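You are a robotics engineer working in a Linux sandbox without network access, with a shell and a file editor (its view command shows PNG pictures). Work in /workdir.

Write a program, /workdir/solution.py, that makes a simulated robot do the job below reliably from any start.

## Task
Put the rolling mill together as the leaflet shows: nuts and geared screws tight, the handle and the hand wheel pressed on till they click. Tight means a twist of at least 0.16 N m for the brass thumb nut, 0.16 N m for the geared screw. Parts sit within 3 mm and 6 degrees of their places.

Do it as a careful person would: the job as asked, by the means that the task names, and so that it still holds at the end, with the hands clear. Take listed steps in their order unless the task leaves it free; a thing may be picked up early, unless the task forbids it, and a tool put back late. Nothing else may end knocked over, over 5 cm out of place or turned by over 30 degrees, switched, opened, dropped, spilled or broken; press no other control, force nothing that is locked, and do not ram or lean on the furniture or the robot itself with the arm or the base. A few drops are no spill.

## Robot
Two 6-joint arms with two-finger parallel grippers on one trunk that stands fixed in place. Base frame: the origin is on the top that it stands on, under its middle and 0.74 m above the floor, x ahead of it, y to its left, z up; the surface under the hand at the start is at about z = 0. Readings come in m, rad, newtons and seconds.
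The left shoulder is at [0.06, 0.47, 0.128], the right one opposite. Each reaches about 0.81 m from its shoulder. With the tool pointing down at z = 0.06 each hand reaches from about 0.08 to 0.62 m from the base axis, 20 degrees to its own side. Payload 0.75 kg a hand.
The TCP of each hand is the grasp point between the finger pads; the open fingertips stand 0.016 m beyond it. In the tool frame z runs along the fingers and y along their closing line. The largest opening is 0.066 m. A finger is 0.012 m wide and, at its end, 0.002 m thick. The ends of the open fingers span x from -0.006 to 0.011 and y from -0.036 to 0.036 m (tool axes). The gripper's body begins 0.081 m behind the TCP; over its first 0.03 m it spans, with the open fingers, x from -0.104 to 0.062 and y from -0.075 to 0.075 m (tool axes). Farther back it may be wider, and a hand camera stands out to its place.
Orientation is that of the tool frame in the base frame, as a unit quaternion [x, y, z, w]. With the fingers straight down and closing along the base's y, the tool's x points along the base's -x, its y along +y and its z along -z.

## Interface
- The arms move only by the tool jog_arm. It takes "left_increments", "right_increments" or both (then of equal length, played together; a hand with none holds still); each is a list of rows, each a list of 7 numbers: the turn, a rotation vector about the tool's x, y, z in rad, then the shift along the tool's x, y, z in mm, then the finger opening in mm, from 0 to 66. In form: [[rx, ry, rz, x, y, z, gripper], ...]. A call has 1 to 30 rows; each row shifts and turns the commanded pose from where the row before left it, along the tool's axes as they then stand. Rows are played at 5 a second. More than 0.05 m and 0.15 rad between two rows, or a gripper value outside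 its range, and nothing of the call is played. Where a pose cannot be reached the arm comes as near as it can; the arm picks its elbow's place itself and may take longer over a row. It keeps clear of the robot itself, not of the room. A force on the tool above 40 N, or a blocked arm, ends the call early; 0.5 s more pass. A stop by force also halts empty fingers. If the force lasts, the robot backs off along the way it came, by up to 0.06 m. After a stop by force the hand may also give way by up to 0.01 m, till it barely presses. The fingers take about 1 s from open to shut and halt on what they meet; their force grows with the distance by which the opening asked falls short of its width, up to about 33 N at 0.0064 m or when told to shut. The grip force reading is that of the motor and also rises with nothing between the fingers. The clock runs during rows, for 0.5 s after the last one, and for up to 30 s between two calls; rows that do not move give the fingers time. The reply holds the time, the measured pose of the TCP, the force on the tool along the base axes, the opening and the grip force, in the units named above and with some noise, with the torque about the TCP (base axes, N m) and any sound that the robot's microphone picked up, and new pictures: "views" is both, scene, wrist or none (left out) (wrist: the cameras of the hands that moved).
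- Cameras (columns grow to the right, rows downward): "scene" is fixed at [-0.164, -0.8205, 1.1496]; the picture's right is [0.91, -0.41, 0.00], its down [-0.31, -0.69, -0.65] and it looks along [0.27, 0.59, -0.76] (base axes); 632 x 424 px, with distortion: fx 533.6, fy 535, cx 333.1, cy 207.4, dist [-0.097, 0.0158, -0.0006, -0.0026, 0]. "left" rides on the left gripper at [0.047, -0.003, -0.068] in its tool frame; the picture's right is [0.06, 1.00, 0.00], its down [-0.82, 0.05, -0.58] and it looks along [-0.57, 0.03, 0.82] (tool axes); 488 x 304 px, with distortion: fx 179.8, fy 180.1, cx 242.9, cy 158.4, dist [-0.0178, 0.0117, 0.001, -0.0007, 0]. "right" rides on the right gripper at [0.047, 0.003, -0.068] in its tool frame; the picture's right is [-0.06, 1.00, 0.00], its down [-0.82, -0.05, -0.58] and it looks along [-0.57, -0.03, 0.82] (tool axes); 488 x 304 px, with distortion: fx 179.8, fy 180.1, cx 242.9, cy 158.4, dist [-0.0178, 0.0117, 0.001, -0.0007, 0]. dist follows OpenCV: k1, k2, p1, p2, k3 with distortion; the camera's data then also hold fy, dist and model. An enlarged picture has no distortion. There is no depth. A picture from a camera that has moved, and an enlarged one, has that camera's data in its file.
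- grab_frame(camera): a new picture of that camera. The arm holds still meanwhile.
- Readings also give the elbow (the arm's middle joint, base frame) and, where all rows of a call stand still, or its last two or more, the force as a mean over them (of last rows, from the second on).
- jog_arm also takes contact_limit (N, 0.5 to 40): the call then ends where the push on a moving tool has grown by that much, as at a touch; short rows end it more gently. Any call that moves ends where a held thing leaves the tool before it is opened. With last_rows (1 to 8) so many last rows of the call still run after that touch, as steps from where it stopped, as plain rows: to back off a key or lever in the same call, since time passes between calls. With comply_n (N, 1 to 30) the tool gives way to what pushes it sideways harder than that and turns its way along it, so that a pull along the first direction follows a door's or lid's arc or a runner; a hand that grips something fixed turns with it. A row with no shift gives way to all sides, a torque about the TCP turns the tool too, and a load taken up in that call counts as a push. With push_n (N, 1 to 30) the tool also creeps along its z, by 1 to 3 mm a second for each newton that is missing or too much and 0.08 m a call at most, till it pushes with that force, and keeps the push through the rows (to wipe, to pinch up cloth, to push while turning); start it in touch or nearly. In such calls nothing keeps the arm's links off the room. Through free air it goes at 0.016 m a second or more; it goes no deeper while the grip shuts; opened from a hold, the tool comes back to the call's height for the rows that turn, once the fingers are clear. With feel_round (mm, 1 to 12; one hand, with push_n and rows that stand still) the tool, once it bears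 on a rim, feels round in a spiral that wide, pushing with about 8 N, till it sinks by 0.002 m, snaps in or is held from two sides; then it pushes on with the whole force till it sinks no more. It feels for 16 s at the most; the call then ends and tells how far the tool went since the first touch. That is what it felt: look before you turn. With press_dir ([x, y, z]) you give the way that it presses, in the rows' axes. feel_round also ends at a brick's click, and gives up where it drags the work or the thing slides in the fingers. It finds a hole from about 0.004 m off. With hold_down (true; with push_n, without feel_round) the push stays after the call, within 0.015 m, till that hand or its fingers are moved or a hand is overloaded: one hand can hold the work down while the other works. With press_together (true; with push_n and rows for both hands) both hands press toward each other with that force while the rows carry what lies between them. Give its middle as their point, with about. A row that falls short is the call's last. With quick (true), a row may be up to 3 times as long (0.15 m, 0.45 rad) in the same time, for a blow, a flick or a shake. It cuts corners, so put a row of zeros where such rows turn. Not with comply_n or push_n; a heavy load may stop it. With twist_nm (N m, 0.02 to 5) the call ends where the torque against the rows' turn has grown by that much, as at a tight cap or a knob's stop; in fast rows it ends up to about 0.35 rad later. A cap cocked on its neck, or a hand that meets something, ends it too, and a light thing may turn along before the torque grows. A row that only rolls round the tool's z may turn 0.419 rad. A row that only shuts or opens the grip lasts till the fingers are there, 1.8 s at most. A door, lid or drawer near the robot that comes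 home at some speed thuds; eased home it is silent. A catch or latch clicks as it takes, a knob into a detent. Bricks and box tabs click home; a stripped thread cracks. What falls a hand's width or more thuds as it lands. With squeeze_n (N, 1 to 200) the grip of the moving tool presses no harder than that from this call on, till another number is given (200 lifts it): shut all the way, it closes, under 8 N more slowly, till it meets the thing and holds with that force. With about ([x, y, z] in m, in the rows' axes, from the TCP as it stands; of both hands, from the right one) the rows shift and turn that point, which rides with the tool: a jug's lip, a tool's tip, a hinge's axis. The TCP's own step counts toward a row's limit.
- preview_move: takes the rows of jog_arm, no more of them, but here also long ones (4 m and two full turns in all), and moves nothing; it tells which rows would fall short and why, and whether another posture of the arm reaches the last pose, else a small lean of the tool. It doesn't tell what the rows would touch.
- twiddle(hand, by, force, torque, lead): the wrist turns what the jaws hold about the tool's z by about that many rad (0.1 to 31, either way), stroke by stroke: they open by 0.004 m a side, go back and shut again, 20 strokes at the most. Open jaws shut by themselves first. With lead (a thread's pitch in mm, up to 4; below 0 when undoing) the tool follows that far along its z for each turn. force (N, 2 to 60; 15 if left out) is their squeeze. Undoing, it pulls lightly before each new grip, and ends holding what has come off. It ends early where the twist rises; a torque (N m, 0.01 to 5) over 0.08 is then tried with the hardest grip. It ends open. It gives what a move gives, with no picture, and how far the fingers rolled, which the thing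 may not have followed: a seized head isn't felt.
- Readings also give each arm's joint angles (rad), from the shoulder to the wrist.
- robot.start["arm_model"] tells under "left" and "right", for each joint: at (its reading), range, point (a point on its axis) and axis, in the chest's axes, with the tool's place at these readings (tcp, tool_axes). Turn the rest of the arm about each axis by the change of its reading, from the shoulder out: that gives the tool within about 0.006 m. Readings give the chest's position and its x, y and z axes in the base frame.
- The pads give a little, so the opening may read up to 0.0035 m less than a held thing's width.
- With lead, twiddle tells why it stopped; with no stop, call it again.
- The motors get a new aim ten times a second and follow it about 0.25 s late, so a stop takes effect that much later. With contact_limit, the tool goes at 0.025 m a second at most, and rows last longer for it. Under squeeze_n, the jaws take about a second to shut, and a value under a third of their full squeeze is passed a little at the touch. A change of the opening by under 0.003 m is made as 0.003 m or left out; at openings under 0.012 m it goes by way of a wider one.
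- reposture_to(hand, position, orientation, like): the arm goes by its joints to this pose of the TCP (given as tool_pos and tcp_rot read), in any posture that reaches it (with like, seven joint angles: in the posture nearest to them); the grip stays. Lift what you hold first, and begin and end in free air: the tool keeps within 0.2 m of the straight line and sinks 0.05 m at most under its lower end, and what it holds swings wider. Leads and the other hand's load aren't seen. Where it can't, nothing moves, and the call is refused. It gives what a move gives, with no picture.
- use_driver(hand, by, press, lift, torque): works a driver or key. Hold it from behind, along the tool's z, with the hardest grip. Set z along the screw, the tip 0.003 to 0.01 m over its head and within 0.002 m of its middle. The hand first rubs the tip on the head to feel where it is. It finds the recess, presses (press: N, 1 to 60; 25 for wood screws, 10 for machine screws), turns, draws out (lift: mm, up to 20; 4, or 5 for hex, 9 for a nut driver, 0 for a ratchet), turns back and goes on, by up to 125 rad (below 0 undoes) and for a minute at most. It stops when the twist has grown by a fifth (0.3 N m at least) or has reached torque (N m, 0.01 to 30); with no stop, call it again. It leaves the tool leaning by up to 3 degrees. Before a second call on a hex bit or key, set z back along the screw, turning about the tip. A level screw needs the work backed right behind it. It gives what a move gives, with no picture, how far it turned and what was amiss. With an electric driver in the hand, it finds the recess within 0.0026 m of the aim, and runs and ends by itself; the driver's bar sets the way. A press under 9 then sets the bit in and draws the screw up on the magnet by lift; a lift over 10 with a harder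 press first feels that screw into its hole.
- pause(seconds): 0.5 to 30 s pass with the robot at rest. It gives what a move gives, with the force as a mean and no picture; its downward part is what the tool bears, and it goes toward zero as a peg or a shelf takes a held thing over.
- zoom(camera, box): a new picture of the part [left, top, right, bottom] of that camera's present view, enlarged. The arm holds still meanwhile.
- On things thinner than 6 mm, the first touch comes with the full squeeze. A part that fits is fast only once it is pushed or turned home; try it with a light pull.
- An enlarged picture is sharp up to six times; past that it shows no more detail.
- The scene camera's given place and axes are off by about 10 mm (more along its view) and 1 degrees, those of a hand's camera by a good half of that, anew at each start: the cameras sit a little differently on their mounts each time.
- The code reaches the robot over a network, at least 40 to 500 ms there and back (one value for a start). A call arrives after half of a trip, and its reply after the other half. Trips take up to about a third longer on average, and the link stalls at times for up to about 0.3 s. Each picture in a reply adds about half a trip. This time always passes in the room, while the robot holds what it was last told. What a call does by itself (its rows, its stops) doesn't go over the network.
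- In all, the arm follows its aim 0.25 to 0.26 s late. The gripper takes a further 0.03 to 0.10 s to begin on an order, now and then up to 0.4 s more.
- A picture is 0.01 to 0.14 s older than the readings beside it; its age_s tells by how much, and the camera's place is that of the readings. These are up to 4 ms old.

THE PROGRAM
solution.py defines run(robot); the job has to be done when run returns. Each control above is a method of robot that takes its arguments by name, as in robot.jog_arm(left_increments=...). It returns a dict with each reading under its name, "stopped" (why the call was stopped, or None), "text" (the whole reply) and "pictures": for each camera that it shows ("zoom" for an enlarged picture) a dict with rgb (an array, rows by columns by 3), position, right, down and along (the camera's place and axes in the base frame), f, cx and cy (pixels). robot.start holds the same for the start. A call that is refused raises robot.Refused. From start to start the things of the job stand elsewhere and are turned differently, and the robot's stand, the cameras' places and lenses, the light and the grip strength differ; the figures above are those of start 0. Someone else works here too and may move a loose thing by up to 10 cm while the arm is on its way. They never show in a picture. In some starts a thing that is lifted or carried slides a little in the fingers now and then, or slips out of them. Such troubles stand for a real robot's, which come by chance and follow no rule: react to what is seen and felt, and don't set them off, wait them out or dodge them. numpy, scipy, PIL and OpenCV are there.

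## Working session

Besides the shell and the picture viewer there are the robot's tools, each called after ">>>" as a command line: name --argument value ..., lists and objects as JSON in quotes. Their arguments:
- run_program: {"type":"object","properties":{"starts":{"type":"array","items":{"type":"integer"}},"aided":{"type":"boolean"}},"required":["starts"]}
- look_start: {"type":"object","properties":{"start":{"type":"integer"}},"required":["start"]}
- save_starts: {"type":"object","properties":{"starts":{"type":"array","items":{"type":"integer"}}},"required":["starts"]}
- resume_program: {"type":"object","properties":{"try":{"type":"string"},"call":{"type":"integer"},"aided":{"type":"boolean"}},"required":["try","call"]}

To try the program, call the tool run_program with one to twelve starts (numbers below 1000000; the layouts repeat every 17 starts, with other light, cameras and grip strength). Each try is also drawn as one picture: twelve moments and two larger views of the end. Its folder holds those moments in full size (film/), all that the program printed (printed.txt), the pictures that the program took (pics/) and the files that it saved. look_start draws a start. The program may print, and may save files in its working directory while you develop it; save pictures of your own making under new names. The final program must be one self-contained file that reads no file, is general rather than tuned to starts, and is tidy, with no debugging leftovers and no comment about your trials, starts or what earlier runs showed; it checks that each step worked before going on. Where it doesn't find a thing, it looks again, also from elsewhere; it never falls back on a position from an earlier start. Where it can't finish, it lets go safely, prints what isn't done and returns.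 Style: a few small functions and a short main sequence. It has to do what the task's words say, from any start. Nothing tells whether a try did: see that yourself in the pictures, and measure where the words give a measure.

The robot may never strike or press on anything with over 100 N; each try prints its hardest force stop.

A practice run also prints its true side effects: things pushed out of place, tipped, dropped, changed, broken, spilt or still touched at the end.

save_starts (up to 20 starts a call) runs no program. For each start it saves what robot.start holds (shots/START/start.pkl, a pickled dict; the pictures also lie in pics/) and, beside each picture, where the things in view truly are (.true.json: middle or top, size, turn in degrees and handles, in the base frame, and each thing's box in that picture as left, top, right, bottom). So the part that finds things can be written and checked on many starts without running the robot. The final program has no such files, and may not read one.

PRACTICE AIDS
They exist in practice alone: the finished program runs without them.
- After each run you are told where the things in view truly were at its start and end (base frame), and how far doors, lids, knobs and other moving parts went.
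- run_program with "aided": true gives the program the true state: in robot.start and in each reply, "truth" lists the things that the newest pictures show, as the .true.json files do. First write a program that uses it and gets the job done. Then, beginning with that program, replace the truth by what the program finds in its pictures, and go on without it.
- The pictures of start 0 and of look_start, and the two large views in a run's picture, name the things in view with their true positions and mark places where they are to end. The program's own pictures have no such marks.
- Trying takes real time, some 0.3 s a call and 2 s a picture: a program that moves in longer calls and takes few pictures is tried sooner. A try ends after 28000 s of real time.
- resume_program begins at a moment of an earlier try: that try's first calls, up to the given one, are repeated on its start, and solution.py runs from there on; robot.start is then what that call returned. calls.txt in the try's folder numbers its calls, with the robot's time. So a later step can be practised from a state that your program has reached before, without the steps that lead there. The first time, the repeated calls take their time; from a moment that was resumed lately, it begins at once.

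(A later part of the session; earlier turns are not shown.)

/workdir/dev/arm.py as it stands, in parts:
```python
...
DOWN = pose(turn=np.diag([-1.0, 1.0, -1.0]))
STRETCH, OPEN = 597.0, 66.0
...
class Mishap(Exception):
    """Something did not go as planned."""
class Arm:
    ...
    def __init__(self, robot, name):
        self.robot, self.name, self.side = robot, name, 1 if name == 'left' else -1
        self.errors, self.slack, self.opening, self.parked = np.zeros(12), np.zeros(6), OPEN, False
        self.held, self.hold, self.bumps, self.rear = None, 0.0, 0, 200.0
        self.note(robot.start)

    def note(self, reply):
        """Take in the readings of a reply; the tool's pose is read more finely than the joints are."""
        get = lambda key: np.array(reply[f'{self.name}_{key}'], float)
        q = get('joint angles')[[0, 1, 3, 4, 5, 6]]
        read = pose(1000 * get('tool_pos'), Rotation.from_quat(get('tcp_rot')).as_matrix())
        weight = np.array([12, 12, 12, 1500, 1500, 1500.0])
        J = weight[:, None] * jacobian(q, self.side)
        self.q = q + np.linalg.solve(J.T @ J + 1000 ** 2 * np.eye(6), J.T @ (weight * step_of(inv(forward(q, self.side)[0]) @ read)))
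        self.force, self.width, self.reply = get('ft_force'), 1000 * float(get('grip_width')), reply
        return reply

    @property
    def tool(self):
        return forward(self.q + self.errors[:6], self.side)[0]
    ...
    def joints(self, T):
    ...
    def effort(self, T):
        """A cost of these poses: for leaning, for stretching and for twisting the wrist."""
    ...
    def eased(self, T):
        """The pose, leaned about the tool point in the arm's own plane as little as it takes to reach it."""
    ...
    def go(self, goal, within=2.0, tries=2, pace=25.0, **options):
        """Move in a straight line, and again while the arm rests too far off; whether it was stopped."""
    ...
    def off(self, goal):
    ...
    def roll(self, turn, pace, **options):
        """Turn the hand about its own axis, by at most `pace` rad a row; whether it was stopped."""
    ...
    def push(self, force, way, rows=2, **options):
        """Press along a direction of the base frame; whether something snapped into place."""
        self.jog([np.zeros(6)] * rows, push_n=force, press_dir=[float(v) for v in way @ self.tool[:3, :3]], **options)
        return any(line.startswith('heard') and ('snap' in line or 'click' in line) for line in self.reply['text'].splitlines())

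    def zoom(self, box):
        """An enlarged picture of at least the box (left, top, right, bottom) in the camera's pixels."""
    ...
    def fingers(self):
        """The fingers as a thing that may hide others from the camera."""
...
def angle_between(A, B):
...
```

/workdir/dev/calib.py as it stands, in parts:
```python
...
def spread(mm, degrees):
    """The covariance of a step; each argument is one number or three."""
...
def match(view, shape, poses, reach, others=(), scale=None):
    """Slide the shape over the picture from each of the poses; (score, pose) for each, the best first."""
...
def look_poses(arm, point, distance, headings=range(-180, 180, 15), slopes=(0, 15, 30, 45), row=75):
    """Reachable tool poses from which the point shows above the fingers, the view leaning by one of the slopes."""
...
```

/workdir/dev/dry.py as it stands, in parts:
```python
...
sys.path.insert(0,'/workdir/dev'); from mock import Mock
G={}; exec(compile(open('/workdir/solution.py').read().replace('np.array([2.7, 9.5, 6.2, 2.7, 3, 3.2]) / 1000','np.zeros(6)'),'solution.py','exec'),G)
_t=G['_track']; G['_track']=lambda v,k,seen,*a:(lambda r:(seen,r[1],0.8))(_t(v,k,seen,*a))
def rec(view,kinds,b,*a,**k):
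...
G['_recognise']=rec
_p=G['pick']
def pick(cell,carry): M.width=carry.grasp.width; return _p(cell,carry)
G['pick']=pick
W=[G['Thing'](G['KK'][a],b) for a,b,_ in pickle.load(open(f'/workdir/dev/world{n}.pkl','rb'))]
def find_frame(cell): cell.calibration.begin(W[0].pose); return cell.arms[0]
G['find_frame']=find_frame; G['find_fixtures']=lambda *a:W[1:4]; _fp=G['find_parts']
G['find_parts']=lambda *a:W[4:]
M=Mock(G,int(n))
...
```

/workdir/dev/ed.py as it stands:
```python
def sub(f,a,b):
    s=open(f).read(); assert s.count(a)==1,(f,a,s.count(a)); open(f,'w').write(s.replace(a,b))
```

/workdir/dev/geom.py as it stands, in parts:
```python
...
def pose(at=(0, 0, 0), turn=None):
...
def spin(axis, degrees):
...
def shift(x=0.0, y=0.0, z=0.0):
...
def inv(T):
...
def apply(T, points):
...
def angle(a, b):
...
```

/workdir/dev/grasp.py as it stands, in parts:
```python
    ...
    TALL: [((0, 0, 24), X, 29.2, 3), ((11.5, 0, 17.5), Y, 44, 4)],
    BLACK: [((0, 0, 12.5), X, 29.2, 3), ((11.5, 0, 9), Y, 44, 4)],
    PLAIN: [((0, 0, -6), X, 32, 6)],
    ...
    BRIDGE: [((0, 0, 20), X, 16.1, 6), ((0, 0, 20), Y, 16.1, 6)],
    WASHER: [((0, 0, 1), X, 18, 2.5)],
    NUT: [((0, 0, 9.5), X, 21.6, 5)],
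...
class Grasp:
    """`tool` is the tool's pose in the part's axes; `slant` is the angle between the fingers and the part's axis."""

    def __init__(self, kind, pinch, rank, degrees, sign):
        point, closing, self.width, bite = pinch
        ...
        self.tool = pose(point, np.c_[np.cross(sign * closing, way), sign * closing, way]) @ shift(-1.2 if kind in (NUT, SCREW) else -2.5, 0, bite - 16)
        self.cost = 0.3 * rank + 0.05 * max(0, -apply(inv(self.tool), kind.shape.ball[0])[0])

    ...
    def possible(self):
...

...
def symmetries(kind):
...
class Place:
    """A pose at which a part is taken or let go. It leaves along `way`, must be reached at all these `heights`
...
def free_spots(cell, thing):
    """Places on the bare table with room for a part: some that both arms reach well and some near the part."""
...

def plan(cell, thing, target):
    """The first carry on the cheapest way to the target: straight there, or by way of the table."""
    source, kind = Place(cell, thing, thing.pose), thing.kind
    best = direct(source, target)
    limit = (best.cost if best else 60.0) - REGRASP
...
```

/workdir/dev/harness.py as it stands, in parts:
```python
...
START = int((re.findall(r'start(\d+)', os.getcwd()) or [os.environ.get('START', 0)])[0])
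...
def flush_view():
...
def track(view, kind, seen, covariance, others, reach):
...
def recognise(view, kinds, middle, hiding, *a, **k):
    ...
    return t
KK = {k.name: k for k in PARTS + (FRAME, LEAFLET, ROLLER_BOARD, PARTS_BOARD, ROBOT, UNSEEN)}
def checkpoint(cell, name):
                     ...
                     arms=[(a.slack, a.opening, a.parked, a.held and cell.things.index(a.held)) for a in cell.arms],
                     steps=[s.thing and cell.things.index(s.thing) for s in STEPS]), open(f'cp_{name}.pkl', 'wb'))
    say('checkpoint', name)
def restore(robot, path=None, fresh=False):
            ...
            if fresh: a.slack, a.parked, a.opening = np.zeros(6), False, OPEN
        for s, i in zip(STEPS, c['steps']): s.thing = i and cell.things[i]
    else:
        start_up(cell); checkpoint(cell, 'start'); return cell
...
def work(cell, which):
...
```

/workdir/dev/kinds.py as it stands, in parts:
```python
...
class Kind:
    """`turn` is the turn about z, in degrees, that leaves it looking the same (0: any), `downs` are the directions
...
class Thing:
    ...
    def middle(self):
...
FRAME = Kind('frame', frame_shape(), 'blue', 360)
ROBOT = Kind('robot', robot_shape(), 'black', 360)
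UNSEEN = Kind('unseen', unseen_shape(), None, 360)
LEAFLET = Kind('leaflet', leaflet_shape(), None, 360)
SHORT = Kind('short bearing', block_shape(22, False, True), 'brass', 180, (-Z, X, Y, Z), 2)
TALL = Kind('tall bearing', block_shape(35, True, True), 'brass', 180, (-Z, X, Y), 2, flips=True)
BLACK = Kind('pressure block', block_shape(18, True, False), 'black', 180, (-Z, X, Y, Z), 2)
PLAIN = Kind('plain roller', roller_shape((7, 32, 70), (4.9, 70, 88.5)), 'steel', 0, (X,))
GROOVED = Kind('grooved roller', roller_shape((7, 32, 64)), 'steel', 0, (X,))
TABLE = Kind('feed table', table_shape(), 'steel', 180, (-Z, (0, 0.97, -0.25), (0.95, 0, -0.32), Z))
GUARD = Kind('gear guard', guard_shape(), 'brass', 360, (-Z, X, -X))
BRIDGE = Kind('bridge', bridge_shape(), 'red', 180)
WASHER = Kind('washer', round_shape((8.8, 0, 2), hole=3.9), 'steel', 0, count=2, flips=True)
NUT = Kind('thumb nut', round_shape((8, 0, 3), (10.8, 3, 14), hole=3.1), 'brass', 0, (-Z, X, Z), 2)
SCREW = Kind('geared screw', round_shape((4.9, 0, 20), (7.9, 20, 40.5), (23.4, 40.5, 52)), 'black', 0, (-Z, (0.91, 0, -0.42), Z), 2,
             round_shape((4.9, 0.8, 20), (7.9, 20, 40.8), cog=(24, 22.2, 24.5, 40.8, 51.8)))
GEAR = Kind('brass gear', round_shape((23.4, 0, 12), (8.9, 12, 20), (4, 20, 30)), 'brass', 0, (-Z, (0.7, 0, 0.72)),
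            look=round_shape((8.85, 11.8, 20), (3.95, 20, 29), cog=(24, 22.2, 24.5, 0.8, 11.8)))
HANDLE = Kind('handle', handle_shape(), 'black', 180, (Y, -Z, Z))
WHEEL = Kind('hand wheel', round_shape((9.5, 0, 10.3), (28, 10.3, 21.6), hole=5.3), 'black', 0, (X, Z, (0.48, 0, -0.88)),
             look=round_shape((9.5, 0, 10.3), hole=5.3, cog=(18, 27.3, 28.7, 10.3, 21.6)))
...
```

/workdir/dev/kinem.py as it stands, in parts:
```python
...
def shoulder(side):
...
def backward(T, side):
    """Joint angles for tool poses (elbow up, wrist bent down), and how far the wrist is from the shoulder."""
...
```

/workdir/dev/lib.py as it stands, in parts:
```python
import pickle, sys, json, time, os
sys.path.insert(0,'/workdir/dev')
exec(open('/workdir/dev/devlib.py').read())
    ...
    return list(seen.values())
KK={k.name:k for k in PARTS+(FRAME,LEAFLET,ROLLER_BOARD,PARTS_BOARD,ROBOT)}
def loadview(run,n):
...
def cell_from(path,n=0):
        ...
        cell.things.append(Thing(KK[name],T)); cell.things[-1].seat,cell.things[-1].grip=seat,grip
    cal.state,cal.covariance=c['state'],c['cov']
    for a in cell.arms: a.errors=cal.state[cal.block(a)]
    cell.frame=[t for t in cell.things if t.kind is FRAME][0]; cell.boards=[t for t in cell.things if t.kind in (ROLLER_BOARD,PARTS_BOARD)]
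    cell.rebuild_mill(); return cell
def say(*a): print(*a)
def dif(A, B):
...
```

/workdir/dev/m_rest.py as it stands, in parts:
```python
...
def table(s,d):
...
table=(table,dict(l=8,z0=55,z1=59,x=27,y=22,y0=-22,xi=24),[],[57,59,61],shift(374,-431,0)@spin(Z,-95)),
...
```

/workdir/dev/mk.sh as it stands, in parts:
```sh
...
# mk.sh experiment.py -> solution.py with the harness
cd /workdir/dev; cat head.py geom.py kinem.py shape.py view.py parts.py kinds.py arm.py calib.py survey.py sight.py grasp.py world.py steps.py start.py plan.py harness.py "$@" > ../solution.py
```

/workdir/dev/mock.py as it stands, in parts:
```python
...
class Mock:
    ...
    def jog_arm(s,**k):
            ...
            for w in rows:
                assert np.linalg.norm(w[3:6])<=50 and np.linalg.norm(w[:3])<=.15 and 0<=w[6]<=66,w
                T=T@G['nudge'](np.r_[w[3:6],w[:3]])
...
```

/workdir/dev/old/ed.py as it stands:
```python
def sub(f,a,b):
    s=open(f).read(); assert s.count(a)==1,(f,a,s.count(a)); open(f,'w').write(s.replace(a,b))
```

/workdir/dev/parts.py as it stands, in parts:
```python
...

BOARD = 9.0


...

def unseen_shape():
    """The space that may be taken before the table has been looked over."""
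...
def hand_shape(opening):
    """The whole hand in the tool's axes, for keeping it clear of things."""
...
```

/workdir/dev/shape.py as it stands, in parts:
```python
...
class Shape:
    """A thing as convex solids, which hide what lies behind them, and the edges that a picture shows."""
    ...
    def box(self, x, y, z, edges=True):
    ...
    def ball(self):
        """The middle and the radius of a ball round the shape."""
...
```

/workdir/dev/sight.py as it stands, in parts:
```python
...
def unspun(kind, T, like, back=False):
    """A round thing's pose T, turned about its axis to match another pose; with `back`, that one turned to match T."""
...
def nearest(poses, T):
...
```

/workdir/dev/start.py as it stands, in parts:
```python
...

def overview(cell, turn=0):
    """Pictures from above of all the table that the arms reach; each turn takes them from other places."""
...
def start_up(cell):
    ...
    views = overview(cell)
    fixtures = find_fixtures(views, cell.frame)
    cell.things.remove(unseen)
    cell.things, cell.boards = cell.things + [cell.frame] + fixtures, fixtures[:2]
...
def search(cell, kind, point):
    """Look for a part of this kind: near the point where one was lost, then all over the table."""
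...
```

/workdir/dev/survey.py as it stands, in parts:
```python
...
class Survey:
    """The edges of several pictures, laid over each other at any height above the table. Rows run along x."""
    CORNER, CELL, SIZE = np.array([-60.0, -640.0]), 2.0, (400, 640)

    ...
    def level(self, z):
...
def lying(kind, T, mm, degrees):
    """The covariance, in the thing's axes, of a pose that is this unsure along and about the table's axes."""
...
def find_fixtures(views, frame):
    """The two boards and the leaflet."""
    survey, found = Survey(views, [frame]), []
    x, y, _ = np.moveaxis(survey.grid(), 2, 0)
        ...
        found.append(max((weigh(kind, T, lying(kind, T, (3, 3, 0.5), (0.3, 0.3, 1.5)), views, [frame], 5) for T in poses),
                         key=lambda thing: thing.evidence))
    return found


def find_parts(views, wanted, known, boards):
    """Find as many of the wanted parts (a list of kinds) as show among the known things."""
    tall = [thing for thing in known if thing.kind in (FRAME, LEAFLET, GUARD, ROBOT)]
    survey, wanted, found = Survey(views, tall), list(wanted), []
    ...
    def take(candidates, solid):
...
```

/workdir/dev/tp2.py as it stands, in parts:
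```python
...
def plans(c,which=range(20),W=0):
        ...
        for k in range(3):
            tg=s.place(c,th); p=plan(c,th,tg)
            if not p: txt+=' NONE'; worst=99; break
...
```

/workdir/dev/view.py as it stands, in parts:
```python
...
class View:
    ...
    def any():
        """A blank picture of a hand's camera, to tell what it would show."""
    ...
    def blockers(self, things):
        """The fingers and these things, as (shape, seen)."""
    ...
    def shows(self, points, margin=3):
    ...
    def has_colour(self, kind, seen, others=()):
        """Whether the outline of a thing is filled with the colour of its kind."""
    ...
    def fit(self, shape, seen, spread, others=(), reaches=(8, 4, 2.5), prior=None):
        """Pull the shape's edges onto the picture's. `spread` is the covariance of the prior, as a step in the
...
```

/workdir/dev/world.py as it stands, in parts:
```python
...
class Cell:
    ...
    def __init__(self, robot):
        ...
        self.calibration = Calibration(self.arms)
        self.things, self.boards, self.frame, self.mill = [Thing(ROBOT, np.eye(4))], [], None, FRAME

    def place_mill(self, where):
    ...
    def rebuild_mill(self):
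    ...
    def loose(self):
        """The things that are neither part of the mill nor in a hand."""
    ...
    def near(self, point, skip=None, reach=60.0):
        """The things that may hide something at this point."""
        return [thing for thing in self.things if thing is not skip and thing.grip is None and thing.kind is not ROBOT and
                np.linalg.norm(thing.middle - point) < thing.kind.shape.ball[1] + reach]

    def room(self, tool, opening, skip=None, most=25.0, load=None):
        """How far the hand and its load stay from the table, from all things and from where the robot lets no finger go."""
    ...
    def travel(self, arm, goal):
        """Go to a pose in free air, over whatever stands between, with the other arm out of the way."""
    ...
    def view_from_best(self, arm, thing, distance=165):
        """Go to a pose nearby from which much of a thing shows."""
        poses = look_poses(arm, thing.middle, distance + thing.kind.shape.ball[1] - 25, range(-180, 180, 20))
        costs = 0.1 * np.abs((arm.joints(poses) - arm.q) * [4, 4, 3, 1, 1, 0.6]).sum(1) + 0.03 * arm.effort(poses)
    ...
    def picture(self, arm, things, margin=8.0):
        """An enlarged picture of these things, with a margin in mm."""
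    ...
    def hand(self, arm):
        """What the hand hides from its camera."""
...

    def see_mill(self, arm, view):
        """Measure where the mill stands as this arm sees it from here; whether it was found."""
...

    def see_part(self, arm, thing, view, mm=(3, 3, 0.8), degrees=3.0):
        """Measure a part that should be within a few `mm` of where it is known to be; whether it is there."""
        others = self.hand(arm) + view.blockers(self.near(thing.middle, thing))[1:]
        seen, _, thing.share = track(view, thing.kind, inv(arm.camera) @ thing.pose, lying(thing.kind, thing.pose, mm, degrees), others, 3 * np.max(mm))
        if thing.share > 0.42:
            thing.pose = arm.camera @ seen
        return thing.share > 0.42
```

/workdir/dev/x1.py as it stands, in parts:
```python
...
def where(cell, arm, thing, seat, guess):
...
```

```bash
cd /workdir/dev; python3 - <<'E'
from ed import sub
f='arm.py'
sub(f,'''        """Press along a direction of the base frame; whether something snapped into place."""''','''        """Press along a direction of the base frame."""''')
sub(f,'''        return any(line.startswith('heard') and ('snap' in line or 'click' in line) for line in self.reply['text'].splitlines())
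''','')
sub(f,'''        self.force, self.width, self.reply = get('ft_force'), 1000 * float(get('grip_width')), reply
        return reply
''','''        self.force, self.width, self.reply = get('ft_force'), 1000 * float(get('grip_width')), reply
        self.twist = -get('wrist_torque') @ read[:3, 2]
        self.clicked |= any(sound in str(reply.get('heard')) for sound in ('snap', 'click'))
        return reply
''')
sub(f,"self.held, self.hold, self.bumps, self.rear = None, 0.0, 0, 200.0","self.held, self.hold, self.rear, self.bumps, self.clicked = None, 0.0, 200.0, 0, False")

f='parts.py'
sub(f,'''def unseen_shape():''','''def wall_shape():
    s = Shape(60.0)
    s.box((-200, 900), (0, 60), (0, 800))
    return s


def unseen_shape():''')
f='kinds.py'
sub(f,"UNSEEN = Kind(","WALL = Kind('wall', wall_shape(), None, 360)\nUNSEEN = Kind(")

f='survey.py'
sub(f,"np.array([-60.0, -640.0]), 2.0, (400, 640)","np.array([-60.0, -640.0]), 2.0, (400, 660)")
sub(f,'''    """The two boards and the leaflet."""
''','''    """The two boards, the leaflet, and the y of the wall's foot."""
''')
sub(f,'''                         key=lambda thing: thing.evidence))
    return found
''','''                         key=lambda thing: thing.evidence))
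    line = (survey.level(0)[0] * (y > 560))[(x[:, 0] > 200) & (x[:, 0] < 640)].mean(0) / 255
    return found, y[0, line.argmax()] if line.max() > 0.15 else NEAREST_WALL
''')
sub(f,"thing.kind in (FRAME, LEAFLET, GUARD, ROBOT)]","thing.kind in (FRAME, LEAFLET, GUARD, ROBOT, WALL)]")
sub('parts.py',"BOARD = 9.0\n","BOARD, NEAREST_WALL = 9.0, 580.0\n")

f='world.py'
sub(f,'''        self.things, self.boards, self.frame, self.mill = [Thing(ROBOT, np.eye(4))], [], None, FRAME
''','''        self.things, self.boards, self.frame, self.mill = [Thing(ROBOT, np.eye(4)), Thing(WALL, np.eye(4))], [], None, FRAME
        self.place_wall(NEAREST_WALL)

    def place_wall(self, y):
        self.things[1].pose, self.arms[0].rear = shift(y=y), y - shoulder(1)[1] - 60
''')
sub(f,'''        """The things that may hide something at this point."""
        return [thing for thing in self.things if thing is not skip and thing.grip is None and thing.kind is not ROBOT and
''','''        """The things that are known to stand where they may hide something at this point."""
        return [thing for thing in self.things if thing is not skip and (thing.seat is not None or thing in (self.frame, *self.boards)) and
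''')
s=open(f).read()
a=s.index('    def see_mill('); b=s.index('    def see_part(')
s=s[:a]+'''    def see_mill(self, arm):
        """Measure where the mill stands as this arm sees it from here, looking wider if need be; whether it was found."""
        flat, back, others = flattened(self.frame.pose), inv(arm.camera), self.hand(arm)
        seen, _, share = track(self.picture(arm, [self.frame], 0), self.mill, back @ flat, spread((2.5, 2.5, 1.5), (0.4, 0.4, 1)), others, 10)
        if share < 0.4:
            view = arm.zoom([0, 0, 488, 304])
            starts = match(view, self.mill.shape, [back @ flat @ spin(Z, turn) for turn in range(-30, 31, 3)], 120, others, scale=2)
            priors = [back @ flattened(arm.camera @ view.fit(self.mill.shape, start, spread(15, 8), others)[0]) for _, start in starts[:5]]
            seen, _, share = max((view.fit(self.mill.shape, prior, spread((4, 4, 1.5), (0.4, 0.4, 2)), others) for prior in priors),
                                 key=lambda fit: fit[2], default=(None, None, 0))
            say('  wide look', round(share, 2))
            share -= 0.15
        self.frame.share = share
        if share > 0.4:
            self.place_mill(arm.camera @ seen)
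        return share > 0.4

    def see_load(self, arm):
        """Measure how the part sits in the fingers, in which it may have slid or swung; whether it was found."""
        thing, back, pinch = arm.held, inv(arm.mount), shift(2.5, 0, 12)
        view = self.picture(arm, [thing], 10)
        covariance = carry(spread((2, 0.5, 2), (2, 6, 2)), inv(thing.grip) @ pinch)
        for swings, least in (((0,), 0.6), ((0, -12, 12, -25, 25, -40, 40), 0.4)):
            seen, _, thing.share = max((track(view, thing.kind, back @ pinch @ spin(Y, swing) @ inv(pinch) @ thing.grip, covariance, [arm.fingers()], 8)
                                        for swing in swings), key=lambda fit: fit[2] - angle_between(fit[0], back @ thing.grip) / 200)
            if thing.share > least:
                thing.grip = arm.mount @ seen
                return True
        return False

'''+s[b:]
s=s.replace('''    def see_part(self, arm, thing, view, mm=(3, 3, 0.8), degrees=3.0):
        """Measure a part that should be within a few `mm` of where it is known to be; whether it is there."""
        others = self.hand(arm) + view.blockers(self.near(thing.middle, thing))[1:]
        seen, _, thing.share = track(view, thing.kind, inv(arm.camera) @ thing.pose, lying(thing.kind, thing.pose, mm, degrees), others, 3 * np.max(mm))
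        if thing.share > 0.42:
            thing.pose = arm.camera @ seen
        return thing.share > 0.42
''','''    def see_part(self, arm, thing, guesses, mm=(3, 3, 0.8)):
        """Measure a part that should be within a few `mm` of one of these poses; whether it is there."""
        view = self.picture(arm, [Thing(thing.kind, guess) for guess in guesses], 10)
        others = view.blockers(self.near(thing.middle, thing))
        fits = [track(view, thing.kind, inv(arm.camera) @ guess, lying(thing.kind, guess, mm, 3), others, 3 * mm[0]) for guess in guesses]
        seen, _, thing.share = max(fits, key=lambda fit: fit[2])
        if len(guesses) > 1: say('     guesses', [(round(fit[2], 2), dif(guesses[0], arm.camera @ fit[0])[:3].tolist()) for fit in fits], view.has_colour(thing.kind, seen, others))
        if thing.share > 0.42:
            thing.pose = arm.camera @ seen
        return thing.share > 0.42


def flattened(T):
    """The pose stood flat on the table."""
    return shift(*T[:2, 3]) @ spin(Z, np.degrees(np.arctan2(T[1, 0], T[0, 0])))
''')
s=s.replace('''        """Go to a pose nearby from which much of a thing shows."""
        poses = look_poses(arm, thing.middle, distance + thing.kind.shape.ball[1] - 25, range(-180, 180, 20))''','''        """Go to a pose nearby from which much of a thing shows, and its height too."""
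        poses = look_poses(arm, thing.middle, distance + thing.kind.shape.ball[1] - 25, range(-180, 180, 20), (25, 35, 45))''')
open(f,'w').write(s)

f='start.py'
sub(f,'''    fixtures = find_fixtures(views, cell.frame)
''','''    fixtures, wall = find_fixtures(views, cell.frame)
    cell.place_wall(wall)
    say('wall', wall)
''')
f='grasp.py'
sub(f,"BLACK: [((0, 0, 12.5), X, 29.2, 3)","BLACK: [((0, 0, 14.5), X, 29.2, 3)")
sub(f,"WASHER: [((0, 0, 1), X, 18, 2.5)],","WASHER: [((0, 0, 1), X, 17.6, 2.5), ((0, 0, 1), X, 17.6, -2.5)],")
sub(f,'''        self.cost = 0.3 * rank + ''','''        self.grazes = bite < 0
        self.cost = 0.3 * rank + self.grazes * (3 + abs(degrees) / 4) + ''')
sub(f,'''    """`tool` is the tool's pose in the part's axes; `slant` is the angle between the fingers and the part's axis."""''',
'''    """`tool` is the tool's pose in the part's axes; `slant` is the angle between the fingers and the part's axis.
    With a grasp that `grazes`, the fingertips go on down to the top on which the part lies."""''')
sub(f,'''def plan(cell, thing, target):
    """The first carry on the cheapest way to the target: straight there, or by way of the table."""
    source, kind = Place(cell, thing, thing.pose), thing.kind
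''','''def plan(source, target):
    """The first carry on the cheapest way to the target: straight there, or by way of the table."""
    cell, thing, kind = source.cell, source.thing, source.thing.kind
''')
E
cat > steps.py <<'E'
# ---------------------------------------------------------------- the leaflet

class Step:
    """A part and its seat in the frame's axes. It comes in along `way`, meets its first narrow place `entry` mm before
    the seat, may be let go between the two heights of `drop`, and stays at the height `rest` till it is screwed or pressed home."""

    def __init__(self, kind, seat, entry, drop=(0, 0), rest=0.0, way=Z):
        self.kind, self.seat, self.entry, self.drop, self.rest, self.way = kind, seat, entry, drop, rest, way

    def place(self, cell, thing, where=None):
        """The seat as a place; or else the pose on the way there at which the part got stuck."""
        frame = cell.frame.pose
        way, heights = frame[:3, :3] @ self.way, (0, self.entry + 8)
        if where is None:
            return Place(cell, thing, frame @ self.seat, way, heights, self.drop, 30 if self.kind is NUT else 180)
        return Place(cell, thing, where, way, heights)

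    def at(self, cell, seat, height):
        return cell.frame.pose @ pose(self.way * height) @ seat


ENDS, LYING = (-1, 1), spin(Y, 90)
STEPS = [*[Step(SHORT, shift(48 * a, 0, 34), 84, (14, 23)) for a in ENDS],
         Step(PLAIN, shift(z=56.5) @ LYING, 17),
         *[Step(TALL, shift(48 * a, 0, 56), 62, (0, 6)) for a in ENDS],
         Step(GROOVED, shift(z=90.3) @ LYING, 17),
         *[Step(BLACK, shift(48 * a, 0, 91), 27, (5, 8)) for a in ENDS],
         Step(TABLE, shift(0, -42.2, 14), 14),
         Step(GUARD, shift(-75, 0, 14), 13),
         Step(BRIDGE, shift(z=118), 28),
         *[Step(WASHER, shift(48 * a, 26 * a, 128), 18, (3, 9)) for a in ENDS],
         *[Step(NUT, shift(48 * a, 26 * a, 130), 16, (7.5, 7.5), 7.4) for a in ENDS],
         *[Step(SCREW, shift(48 * a, 0, 109), 19, (10.5, 10.5), 10.3) for a in ENDS],
         Step(GEAR, shift(z=150), 10),
         Step(HANDLE, shift(z=169), 11, (2.5, 6), 2.4),
         Step(WHEEL, shift(69, 0, 56.5) @ LYING, 19.5, (1.5, 1.5), way=X)]


E
cat > plan.py <<'E'
# ---------------------------------------------------------------- taking and putting

def identify(cell, arm, thing):
    """Make sure from close by what a part is and how it lies; whether it is as it was believed to be."""
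    view, old = cell.picture(arm, [thing], 22), Thing(thing.kind, thing.pose)
    kinds = (SHORT, TALL) if thing.kind in (SHORT, TALL) else (thing.kind,)
    found = recognise(view, kinds, thing, cell.near(thing.middle, thing), cell.boards)
    say('  identify', thing.kind.name, found and (found.kind.name, round(found.share, 2), found.middle - thing.middle, round(angle(found.pose[:3, 2], Z))))
    if not found or found.share < 0.45:
        raise Mishap(f'the {thing.kind.name} is not there')
    thing.kind, thing.sure = found.kind, True
    thing.pose = unspun(found.kind, nearest(found.pose @ symmetries(found.kind), old.pose), old.pose)
    return thing.kind is old.kind and angle_between(thing.pose, old.pose) < 6 and np.linalg.norm(thing.middle - old.middle) < 8


def reach_for(cell, carry):
    """Bring the open fingers round the part, looking at it on the way; whether it lies as the plan took it to."""
    arm, thing, hold = carry.arm, carry.source.thing, carry.grasp.tool
    arm.opening, thing.pose = carry.take[2], carry.take[1] @ inv(hold)
    cell.travel(arm, arm.eased(thing.pose @ hold @ shift(z=-65)))
    if not (thing.sure or identify(cell, arm, thing)):
        return False
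    arm.go(arm.eased(thing.pose @ hold @ shift(z=-25)), within=3)
    if not cell.see_part(arm, thing, [thing.pose]):
        raise Mishap(f'the {thing.kind.name} is not where it was')
    arm.go(thing.pose @ hold, within=1.3, tries=3, pace=10)
    say('  at part', round(thing.share, 2), dif(thing.pose @ hold, arm.tool), arm.force)
    if arm.off(thing.pose @ hold) > 4:
        raise Mishap(f'the hand does not get to the {thing.kind.name}')
    if carry.grasp.grazes:
        arm.push(2, -Z, 5)
        say('  grazed', dif(thing.pose @ hold, arm.tool), arm.force)
    return True


def lift(cell, carry):
    """Shut the fingers on the part and lift it."""
    arm, thing, grip = carry.arm, carry.source.thing, inv(carry.arm.tool) @ carry.source.thing.pose
    arm.grip(0.0, rest=2, squeeze_n=200)
    say('  gripped', round(arm.width, 2), 'of', carry.grasp.width, 'force', arm.reply[arm.name + '_finger_force'])
    if abs(arm.width - carry.grasp.width + 0.5) > 3:
        raise Mishap(f'the fingers missed the {thing.kind.name}')
    thing.grip, thing.sure = shift(y=-apply(grip @ carry.grasp.tool, (2.5, 0, 13))[1]) @ grip, False
    arm.held, arm.hold = thing, arm.width
    if arm.go(pose(carry.source.way * max(40, carry.source.heights[-1])) @ arm.tool, tries=1, pace=15, contact_limit=25):
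        let_go(arm, carry.take[2])
        raise Mishap(f'the {thing.kind.name} is stuck')
    before = thing.grip
    seen = cell.see_load(arm)
    say('  in hand', seen, round(thing.share, 2), round(arm.width, 2), dif(before, thing.grip))


def let_go(arm, opening):
    thing, arm.held = arm.held, None
    thing.pose, thing.grip = arm.tool @ thing.grip, None
    arm.grip(opening, rest=2)


def set_down(cell, arm, where, opening):
    """Stand the held part on the table in this pose."""
    thing = arm.held
    cell.travel(arm, arm.eased(shift(z=45) @ where @ inv(thing.grip)))
    cell.see_load(arm)
    arm.go(shift(z=8) @ where @ inv(thing.grip), pace=15)
    for _ in range(2):
        if (arm.tool @ thing.grip)[2, 3] > where[2, 3] + 1.5:
            arm.go(shift(z=-3) @ where @ inv(thing.grip), tries=1, pace=4, touching=True)
    say('  set down', dif(where, arm.tool @ thing.grip), arm.force)
    let_go(arm, opening)
    thing.pose = where
    arm.go(arm.eased(arm.tool @ shift(z=-55)), tries=1, pace=20)


def lay_aside(cell, arm):
    """Lay the held part on a free spot, whichever way up it is held."""
    thing, turns = arm.held, np.array([spin(Z, turn) for turn in range(0, 360, 30)])
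    tools = []
    for spot, T in itertools.product(free_spots(cell, thing), turns @ pose(turn=arm.tool[:3, :3])):
        low = min(apply(T @ thing.grip, thing.kind.shape.skin)[:, 2].min(), apply(T, hand_shape(round(arm.width)).skin)[:, 2].min() - 3)
        tools.append(shift(*spot, -low) @ T)
    tools.sort(key=lambda T: float(arm.effort(T)))
    tool = next((T for T in tools if cell.room(shift(z=10) @ T, min(arm.width + 16, OPEN)) > 8), tools[0])
    set_down(cell, arm, tool @ thing.grip, arm.width + 16)


class Fitting:
    """A held part on its way into its seat."""

    def __init__(self, cell, carry, step):
        self.cell, self.arm, self.thing, self.step = cell, carry.arm, carry.arm.held, step
        self.seat = step.seat @ inv(carry.target.pose) @ carry.put[1] @ inv(carry.grasp.tool)

    @property
    def way(self):
        return self.cell.frame.pose[:3, :3] @ self.step.way

    @property
    def offset(self):
        """From the seat to the part, in the frame's axes."""
        return (inv(self.cell.frame.pose) @ self.arm.tool @ self.thing.grip)[:3, 3] - self.seat[:3, 3]

    @property
    def height(self):
        return self.offset @ self.step.way

    @property
    def aside(self):
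        return np.linalg.norm(np.cross(self.offset, self.step.way))

    def aim(self, height):
        return self.step.at(self.cell, self.seat, height) @ inv(self.thing.grip)

    def approach(self):
        over = 160 - apply(self.seat, self.thing.kind.shape.skin)[:, 2].min() if self.step.way is Z else 0
        self.cell.travel(self.arm, self.arm.eased(self.aim(max(over, self.step.entry + 25))))
        if over > self.step.entry + 40:
            self.look()

    def look(self):
        f0, g0 = self.cell.frame.pose, self.thing.grip
        ok = self.cell.see_mill(self.arm), self.cell.see_load(self.arm)
        say('  look', ok, 'mill', round(self.cell.frame.share, 2), dif(f0, self.cell.frame.pose), 'load', round(self.thing.share, 2), dif(g0, self.thing.grip), self.offset)

    def line_up(self):
        """Hold the part just before its first narrow place, as exactly as the camera and the joints allow."""
        self.arm.go(self.aim(self.step.entry + 12), within=3, pace=15)
        self.look()
        for _ in range(4):
            self.arm.go(self.aim(min(self.height - 2, self.step.entry + 3) if self.aside < 2.5 else self.height), tries=1, pace=3, touching=self.height < self.step.entry + 1)
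            say('  near', self.offset, angle_between(self.aim(0), self.arm.tool).round(2))
            if self.aside < 1.8 and self.height < self.step.entry + 5.5:
                break

    def sink(self, height, enough, pace):
        """Move in to this height, feeling for the way if the part stops short of `enough`; whether it got there."""
        for _ in range(2):
            before = self.height
            if before > enough:
                self.arm.go(self.aim(height), tries=1, pace=pace, touching=True, contact_limit=16)
                say('  sink', self.offset, 'to', height, self.arm.force)
            if self.height > before - 6:
                break
        if self.height > enough:
            self.arm.push(6, -self.way, feel_round=3)
            say('  felt', self.offset, self.arm.force)
        return self.height <= enough

    def draw_out(self):
        """Go back to before the first narrow place; whether the part came along."""
        self.arm.go(pose(self.way * (self.step.entry + 9 - self.height)) @ self.arm.tool, tries=2, pace=6, contact_limit=14)
        say('  drawn out', self.offset, self.arm.force)
        return self.height > self.step.entry


def insert(cell, carry, step):
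    """Bring the held part into its seat and let it go there; gives the seat, turned as the part is."""
    fitting, arm, release = Fitting(cell, carry, step), carry.arm, carry.put[3]
    fitting.approach()
    for _ in range(4):
        fitting.line_up()
        past = max(step.entry - 7, release - 1.5)
        if fitting.sink(past, step.entry - 3.5, 3) and fitting.sink(release - 1.5, release + 2.5, 7) or not fitting.draw_out():
            break
    else:
        raise Mishap(f'the {step.kind.name} does not go in')
    if step.kind is WHEEL:
        press_home(arm, -fitting.way)
        say('  wheel at', fitting.offset)
    let_go(arm, carry.put[2])
    arm.go(arm.eased(pose(fitting.way * (step.entry + 8 - release)) @ arm.tool), tries=1, pace=15)
    return fitting.seat


def inspect(cell, arm, step, thing, seat, rest):
    """Look whether a part stands in its seat at the height `rest`. It is left with the pose in which it was seen."""
    thing.pose = step.at(cell, seat, rest)
    cell.view_from_best(arm, thing)
    cell.see_mill(arm)
    heights = [rest] + [h for h in {*np.arange(0, 21, 5.0), step.entry} if abs(h - rest) > 2 and h <= step.entry]
    if not cell.see_part(arm, thing, [step.at(cell, seat, h) for h in heights], (1.2, 1.2, 2.5)):
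        raise Mishap(f'the {step.kind.name} is not in the mill')
    aimed = step.at(cell, seat, rest)
    offset = cell.frame.pose[:3, :3].T @ (thing.middle - Thing(thing.kind, aimed).middle)
    say('  inspect', round(thing.share, 2), offset, angle_between(aimed, thing.pose).round(1))
    return np.linalg.norm(offset) < 2.8 and angle_between(aimed, thing.pose) < 5


# ---------------------------------------------------------------- screwing and pressing home

THREADS = {NUT: (1.25, 21.6, 3.5, 15), SCREW: (1.5, 49, 41, 8)}  # lead, width of the head, height of the fingertips, light squeeze
STROKE, TIGHT = 5.3, 0.27


def press_home(arm, way):
    """Press harder and harder till it clicks."""
    for force in (12, 16, 20, 24, 28, 32):
        if not arm.clicked:
            arm.push(force, way, 8)
            say('  pressed', force, arm.tool[:3, 3], arm.force, arm.clicked)


def come_over(cell, step, thing, tip, opening, roll):
    """Bring a hand upright over a part in the mill, with its last joint at `roll`, and look at the part from there.
    Gives the arm and the pose, in the part's axes, in which the fingertips are at the height `tip`."""
    upright = shift(*thing.pose[:3, 3] + Z * (tip + 16)) @ DOWN
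    arm = min(cell.arms, key=lambda each: backward(upright, each.side)[1])
    upright = upright @ spin(Z, np.degrees(arm.side * arm.joints(upright)[5] + roll))
    arm.opening, hold = opening, inv(pose(thing.pose[:3, 3])) @ upright
    cell.travel(arm, arm.eased(shift(z=40) @ upright))
    arm.go(arm.eased(shift(z=22) @ upright), within=3)
    before = thing.pose
    if not cell.see_part(arm, thing, [thing.pose], (3, 3, 1.5)):
        raise Mishap(f'the {step.kind.name} is not where it was')
    say('  over', arm.name, round(thing.share, 2), dif(before, thing.pose))
    return arm, pose(thing.pose[:3, 3]) @ hold


def tighten(cell, step, thing):
    """Run a nut or a screw down in long strokes with a light grip, then pull it tight with a firm one."""
    lead, width, tip, squeeze = THREADS[step.kind]
    arm, start = come_over(cell, step, thing, tip, width + 12, -STROKE / 2)
    sunk = 0.0
    for _ in range(14):
        arm.go(shift(z=-min(sunk, step.rest - 0.5)) @ start, within=1.2, tries=3, pace=6)
        say('  stroke from', dif(start, arm.tool))
        arm.grip(0.0, squeeze_n=squeeze)
        w, q = arm.width, arm.q[5]
        stopped = arm.roll(STROKE, 0.41, twist_nm=0.1)
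        turned = abs(arm.q[5] - q)
        say('  rolled', round(turned, 2), 'w', round(w, 1), round(arm.width, 1), 'twist', round(arm.twist, 3), arm.tool[:3, 3] - start[:3, 3], arm.force)
        arm.grip(width + 12)
        arm.roll(-turned, 0.41)
        sunk += lead * turned / 2 / np.pi
        if SPECIAL(cell, arm, step, thing, stopped, start): break
    arm.go(arm.eased(shift(z=30) @ arm.tool), tries=1)
    return arm


def press_handle(cell, step, thing):
    """Press the handle home with the tips of the shut fingers."""
    arm, touch = come_over(cell, step, thing, 25.5, 40, 0)
    arm.grip(0.0, squeeze_n=200)
    arm.go(touch @ shift(-4, 0, -3), pace=6, tries=3, within=1.5, touching=True)
    arm.clicked = False
    press_home(arm, -Z)
    arm.go(arm.eased(shift(z=30) @ arm.tool), tries=1)
    arm.opening = 40
    return arm


# ---------------------------------------------------------------- the job

def recover(cell, arm, thing):
    """After a mishap with a part: get the hand free and forget where the part was. Gives the point to look near."""
    if arm.held and arm.width > arm.hold - 4:
        lay_aside(cell, arm)
    else:
        if arm.held:
            thing.pose, thing.grip, arm.held = arm.tool @ thing.grip, None, None
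        arm.grip(max(arm.opening, arm.width + 12), squeeze_n=200)
        arm.go(arm.eased(shift(z=min(60, max(0, 260 - arm.tool[2, 3]))) @ arm.tool), tries=1)
    cell.things.remove(thing)
    return thing.middle


def install(cell, step):
    """Carry out a step of the leaflet; whether it is done."""
    lost = stuck = None
    for _ in range(10):
        if not stuck and (lost is not None or not any(thing.kind is step.kind for thing in cell.loose())):
            search(cell, step.kind, lost)
        things, lost = [thing for thing in cell.loose() if thing.kind is step.kind], None
        if not things or sum(arm.bumps for arm in cell.arms) > 6:
            say('none known'); return False
        thing = stuck or min(things, key=lambda each: (not each.sure, np.linalg.norm(each.middle - apply(cell.frame.pose, step.seat[:3, 3]))))
        source, target = step.place(cell, thing, thing.pose) if stuck else Place(cell, thing, thing.pose), step.place(cell, thing)
        carry, stuck = plan(source, target), None
        if not carry:
            say('no plan'); return False
        arm = carry.arm
        say('PLAN', thing.kind.name, thing.middle.round(), carry.arm.name, round(carry.cost, 1), 'w', carry.grasp.width, 'tilt', round(angle(carry.take[1][:3, 2], -Z)), round(angle(carry.put[1][:3, 2], -Z)), 'drop', round(carry.put[3], 1), 'direct' if carry.target is target else carry.target.pose[:3, 3])
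        try:
            if not reach_for(cell, carry):
                continue
            lift(cell, carry)
            if carry.target is not target:
                set_down(cell, arm, carry.put[1] @ inv(carry.grasp.tool), carry.put[2])
                continue
            arm.clicked = False
            seat = insert(cell, carry, step)
            if not inspect(cell, arm, step, thing, seat, step.rest):
                stuck, thing.sure = thing, True
                continue
            if step.rest:
                arm = (press_handle if step.kind is HANDLE else tighten)(cell, step, thing)
                inspect(cell, arm, step, thing, seat, 0)
            thing.seat = seat
            cell.place_mill(cell.frame.pose)
            cell.rebuild_mill()
            return True
        except Mishap as mishap:
            say('MISHAP', mishap, arm.tool[:3, 3].round())
            lost = recover(cell, arm, thing)
    return False


E
python3 - <<'E'
import os; os.chdir('/workdir/dev')
from ed import sub
f='harness.py'
sub(f,"ROBOT, UNSEEN)}","ROBOT, UNSEEN, WALL)}")
sub(f,''',
                     steps=[s.thing and cell.things.index(s.thing) for s in STEPS])''',')')
sub(f,"        for s, i in zip(STEPS, c['steps']): s.thing = i and cell.things[i]\n","""        if cell.things[1].kind is not WALL: cell.things.insert(1, Thing(WALL, shift(y=590 if START in (4, 8) else 640)))
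        cell.place_wall(cell.things[1].pose[1, 3])
""")
sub('lib.py',"PARTS_BOARD,ROBOT)}","PARTS_BOARD,ROBOT,WALL,UNSEEN)}")
sub('lib.py',"    cal.state,cal.covariance=c['state'],c['cov']\n","    cal.state,cal.covariance=c['state'],c['cov']\n    if cell.things[1].kind is not WALL: cell.things.insert(1, Thing(WALL, shift(y=590 if n in (4, 8) else 640)))\n    cell.place_wall(cell.things[1].pose[1, 3])\n")
sub('tp2.py',"p=plan(c,th,tg)","p=plan(Place(c,th,th.pose),tg)")
E
cat > x3.py <<'E'
def SPECIAL(cell, arm, step, thing, stopped, start):
    tool = arm.tool
    thing.pose = shift(z=-0.8) @ thing.pose
    cell.see_part(arm, thing, [thing.pose], (1.5, 1.5, 2))
    say('     at', round(thing.share, 2), (inv(cell.frame.pose) @ thing.pose)[:3, 3] - step.seat[:3, 3], 'in tool', (inv(arm.tool) @ thing.pose)[:3, 3])
    if not stopped: return False
    arm.grip(0.0, squeeze_n=200); q = arm.q[5]; log = [(0, round(arm.twist, 3))]
    limit = 1.5 if STEPS.index(step) in BREAK else 0.3
    for k in range(60):
        arm.roll(0.03 if arm.twist > 0.08 else 0.08, 0.1); log.append((round(abs(arm.q[5] - q), 3), round(float(arm.twist), 2)))
        if abs(arm.twist) > limit or arm.reply.get('heard'): break
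    say('  TORQUE', log, arm.reply.get('heard'))
    done = abs(arm.twist) > 0.2 or k < 59 or limit > 1
    arm.grip(THREADS[step.kind][1] + 12); arm.roll(-abs(arm.q[5] - q), 0.41)
    return done
BREAK = {0: [14], 7: [16]}.get(START, [])
def run(robot):
    if START in (0, 7, 9):
        work(restore(robot, ('017', 'start'), True), {0: [10, 11, 12, 13, 14], 7: [10, 15, 16], 9: [10, 17, 18]}[START])
    else:
        cell = restore(robot)
        for turn in (1, 2): say('overview', turn); overview(cell, turn)
        flush_view()
E
./mk.sh x3.py; python3 tp2.py 0 4 7 9 2>&1 | cut -c1-220
```

```text
start 0 [277.15  49.89]
  1 short bearing   [184. 522.  11.] | l c0.7 w44 tilt 0/0 open 60/60 drop 0 to [110.  60.  11.] | l c0.4 w29 tilt 8/8 open 45/45 drop 14 1.2s
  11 washer          [ 237. -196.   18.] | r c3.1 w18 tilt 23/23 open 34/34 drop 7 2.9s
  18 handle          [174.  -2.   9.] | l c10.8 w17 tilt 8/97 open 33/33 drop 2 2.9s
start 4 [315.93 -14.17]
  4 tall bearing    [523. 281.  18.] | l c3.8 w29 tilt 30/30 open 45/45 drop 0 0.1s
  7 pressure block  [202. 477.   9.] | l c1.4 w44 tilt 0/0 open 60/60 drop 0 to [170.   0.   9.] | r c1.1 w29 tilt 0/0 open 45/45 drop 6 2.3s
  18 handle          [ 335. -454.    8.] | r c7.0 w17 tilt 15/75 open 33/33 drop 2 0.3s
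start 7 [304.44  39.47]
  9 gear guard      [ 250. -355.   57.] | r c0.0 w44 tilt 0/0 open 60/60 drop 0 to [170.  45.  48.] | l c0.2 w44 tilt 0/0 open 60/60 drop 0 0.5s
  11 washer          [ 278. -215.   19.] | r c2.7 w18 tilt 22/23 open 34/34 drop 7 1.0s
  18 handle          [ 182. -169.   14.] | r c6.5 w17 tilt 12/75 open 33/33 drop 2 0.3s
start 9 [313.26  46.39]
  3 tall bearing    [423.  -1.  17.] | l c2.7 w29 tilt 8/8 open 45/45 drop 0 0.3s
  11 washer          [ 279. -216.   18.] | r c2.9 w18 tilt 22/23 open 34/34 drop 7 0.9s
  18 handle          [ 377. -381.    8.] | r c10.6 w12 tilt 0/90 open 28/28 drop 4 1.8s
```

```bash
cd /workdir/dev; python3 - <<'E'
from ed import sub
f='dry.py'
sub(f,""".replace('np.array([2.7, 9.5, 6.2, 2.7, 3, 3.2]) / 1000','np.zeros(6)')""","")
sub(f,"_t=G['_track'];","G['Arm'].softness=lambda s,q:np.zeros((2,6))\n_t=G['_track'];")
sub(f,"""_p=G['pick']
def pick(cell,carry): M.width=carry.grasp.width; return _p(cell,carry)
G['pick']=pick""","""_p=G['lift']
def lift(cell,carry): M.width=carry.grasp.width; return _p(cell,carry)
G['lift']=lift""")
sub(f,"lambda *a:W[1:4]","lambda *a:(W[1:4],640.)")
sub('mock.py',"np.linalg.norm(w[:3])<=.15 and","(np.linalg.norm(w[:3])<=.15 or np.linalg.norm(w[:2])+np.linalg.norm(w[3:6])==0 and abs(w[2])<.419) and")
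E
for n in 0 7 9; do python3 dry.py $n PLAN FAIL MISHAP Error File 'no plan' TORQUE over inspect 2>&1 | tail -22; done
```

```text
[0 0s v0] PLAN bridge [ 430. -156.   29.] right 0.7 w 16.1 tilt 15 15 drop 0.0 direct
[21 0s v7]   inspect 0.8 [-0. -0.  0.] 0.0
[21 0s v7] PLAN washer [ 237. -196.   18.] right 3.1 w 17.6 tilt 23 23 drop 7.0 direct
[42 0s v14]   inspect 0.8 [-0. -0. -0.] 0.0
[42 0s v14] PLAN washer [ 279. -197.   18.] right 1.6 w 17.6 tilt 0 0 drop 3.0 direct
[62 0s v21]   inspect 0.8 [-0. -0.  0.] 0.0
[62 0s v21] PLAN thumb nut [395.  18.   7.] left 0.7 w 21.6 tilt 0 0 drop 7.5 direct
[83 0s v28]   inspect 0.8 [ 0. -0.  0.] 0.0
[86 0s v29]   over left 0.8 [ 0. -0.  0.  0. -0.  0.]
[174 0s v45]   inspect 0.8 [ 0. -0.  0.] 0.0
[174 0s v45] PLAN thumb nut [ 274. -238.   16.] right 0.9 w 21.6 tilt 8 8 drop 7.5 direct
[194 0s v52]   inspect 0.8 [-0.  0. -0.] 0.0
[197 0s v53]   over right 0.8 [ 0. -0.  0.  0.  0.  0.]
[285 0s v69]   inspect 0.8 [-0. -0. -0.] 0.0
[0 0s v0] PLAN bridge [ 429. -175.   30.] right 0.8 w 16.1 tilt 15 15 drop 0.0 direct
[21 0s v7]   inspect 0.8 [ 0. -0. -0.] 0.0
[21 0s v7] PLAN geared screw [ 344. -223.   38.] right 1.2 w 46.6 tilt 22 23 drop 10.5 direct
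[40 0s v14]   inspect 0.8 [-0.  0. -0.] 0.0
[44 0s v15]   over left 0.8 [-0.  0.  0. -0. -0. -0.]
[132 0s v31]   inspect 0.8 [-0. -0.  0.] 0.0
[132 0s v31] PLAN geared screw [ 487. -321.   26.] right 0.1 w 46.6 tilt 8 8 drop 10.5 direct
[152 0s v38]   inspect 0.8 [ 0.  0. -0.] 0.0
[155 0s v39]   over right 0.8 [ 0. -0.  0. -0.  0. -0.]
[243 0s v55]   inspect 0.8 [ 0.  0. -0.] 0.0
[0 0s v0] PLAN bridge [ 430. -176.   29.] right 1.1 w 16.1 tilt 15 15 drop 0.0 direct
[21 0s v7]   inspect 0.8 [-0. -0. -0.] 0.0
[21 0s v7] PLAN brass gear [ 521. -327.   15.] right 1.1 w 17.6 tilt 15 15 drop 0.0 direct
[41 0s v14]   inspect 0.8 [-0. -0. -0.] 0.0
[41 0s v14] PLAN handle [ 377. -381.    8.] right 10.6 w 11.8 tilt 0 90 drop 3.7 direct
[61 0s v21]   inspect 0.8 [-0.  0. -0.] 0.0
[65 0s v22]   over left 0.8 [ 0.  0.  0.  0.  0. -0.]
[77 0s v24]   inspect 0.8 [-0. -0.  0.] 0.0
```

```bash
cd /workdir; (nohup sh -c 'while true; do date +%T; free -m | sed -n 2p; ps -eo rss,pcpu,cmd --sort=-rss | head -4 | cut -c1-100; ps -e | grep -c python; sleep 30; done' > /tmp/mon.txt 2>&1 &)
```

```text
(no output)
```

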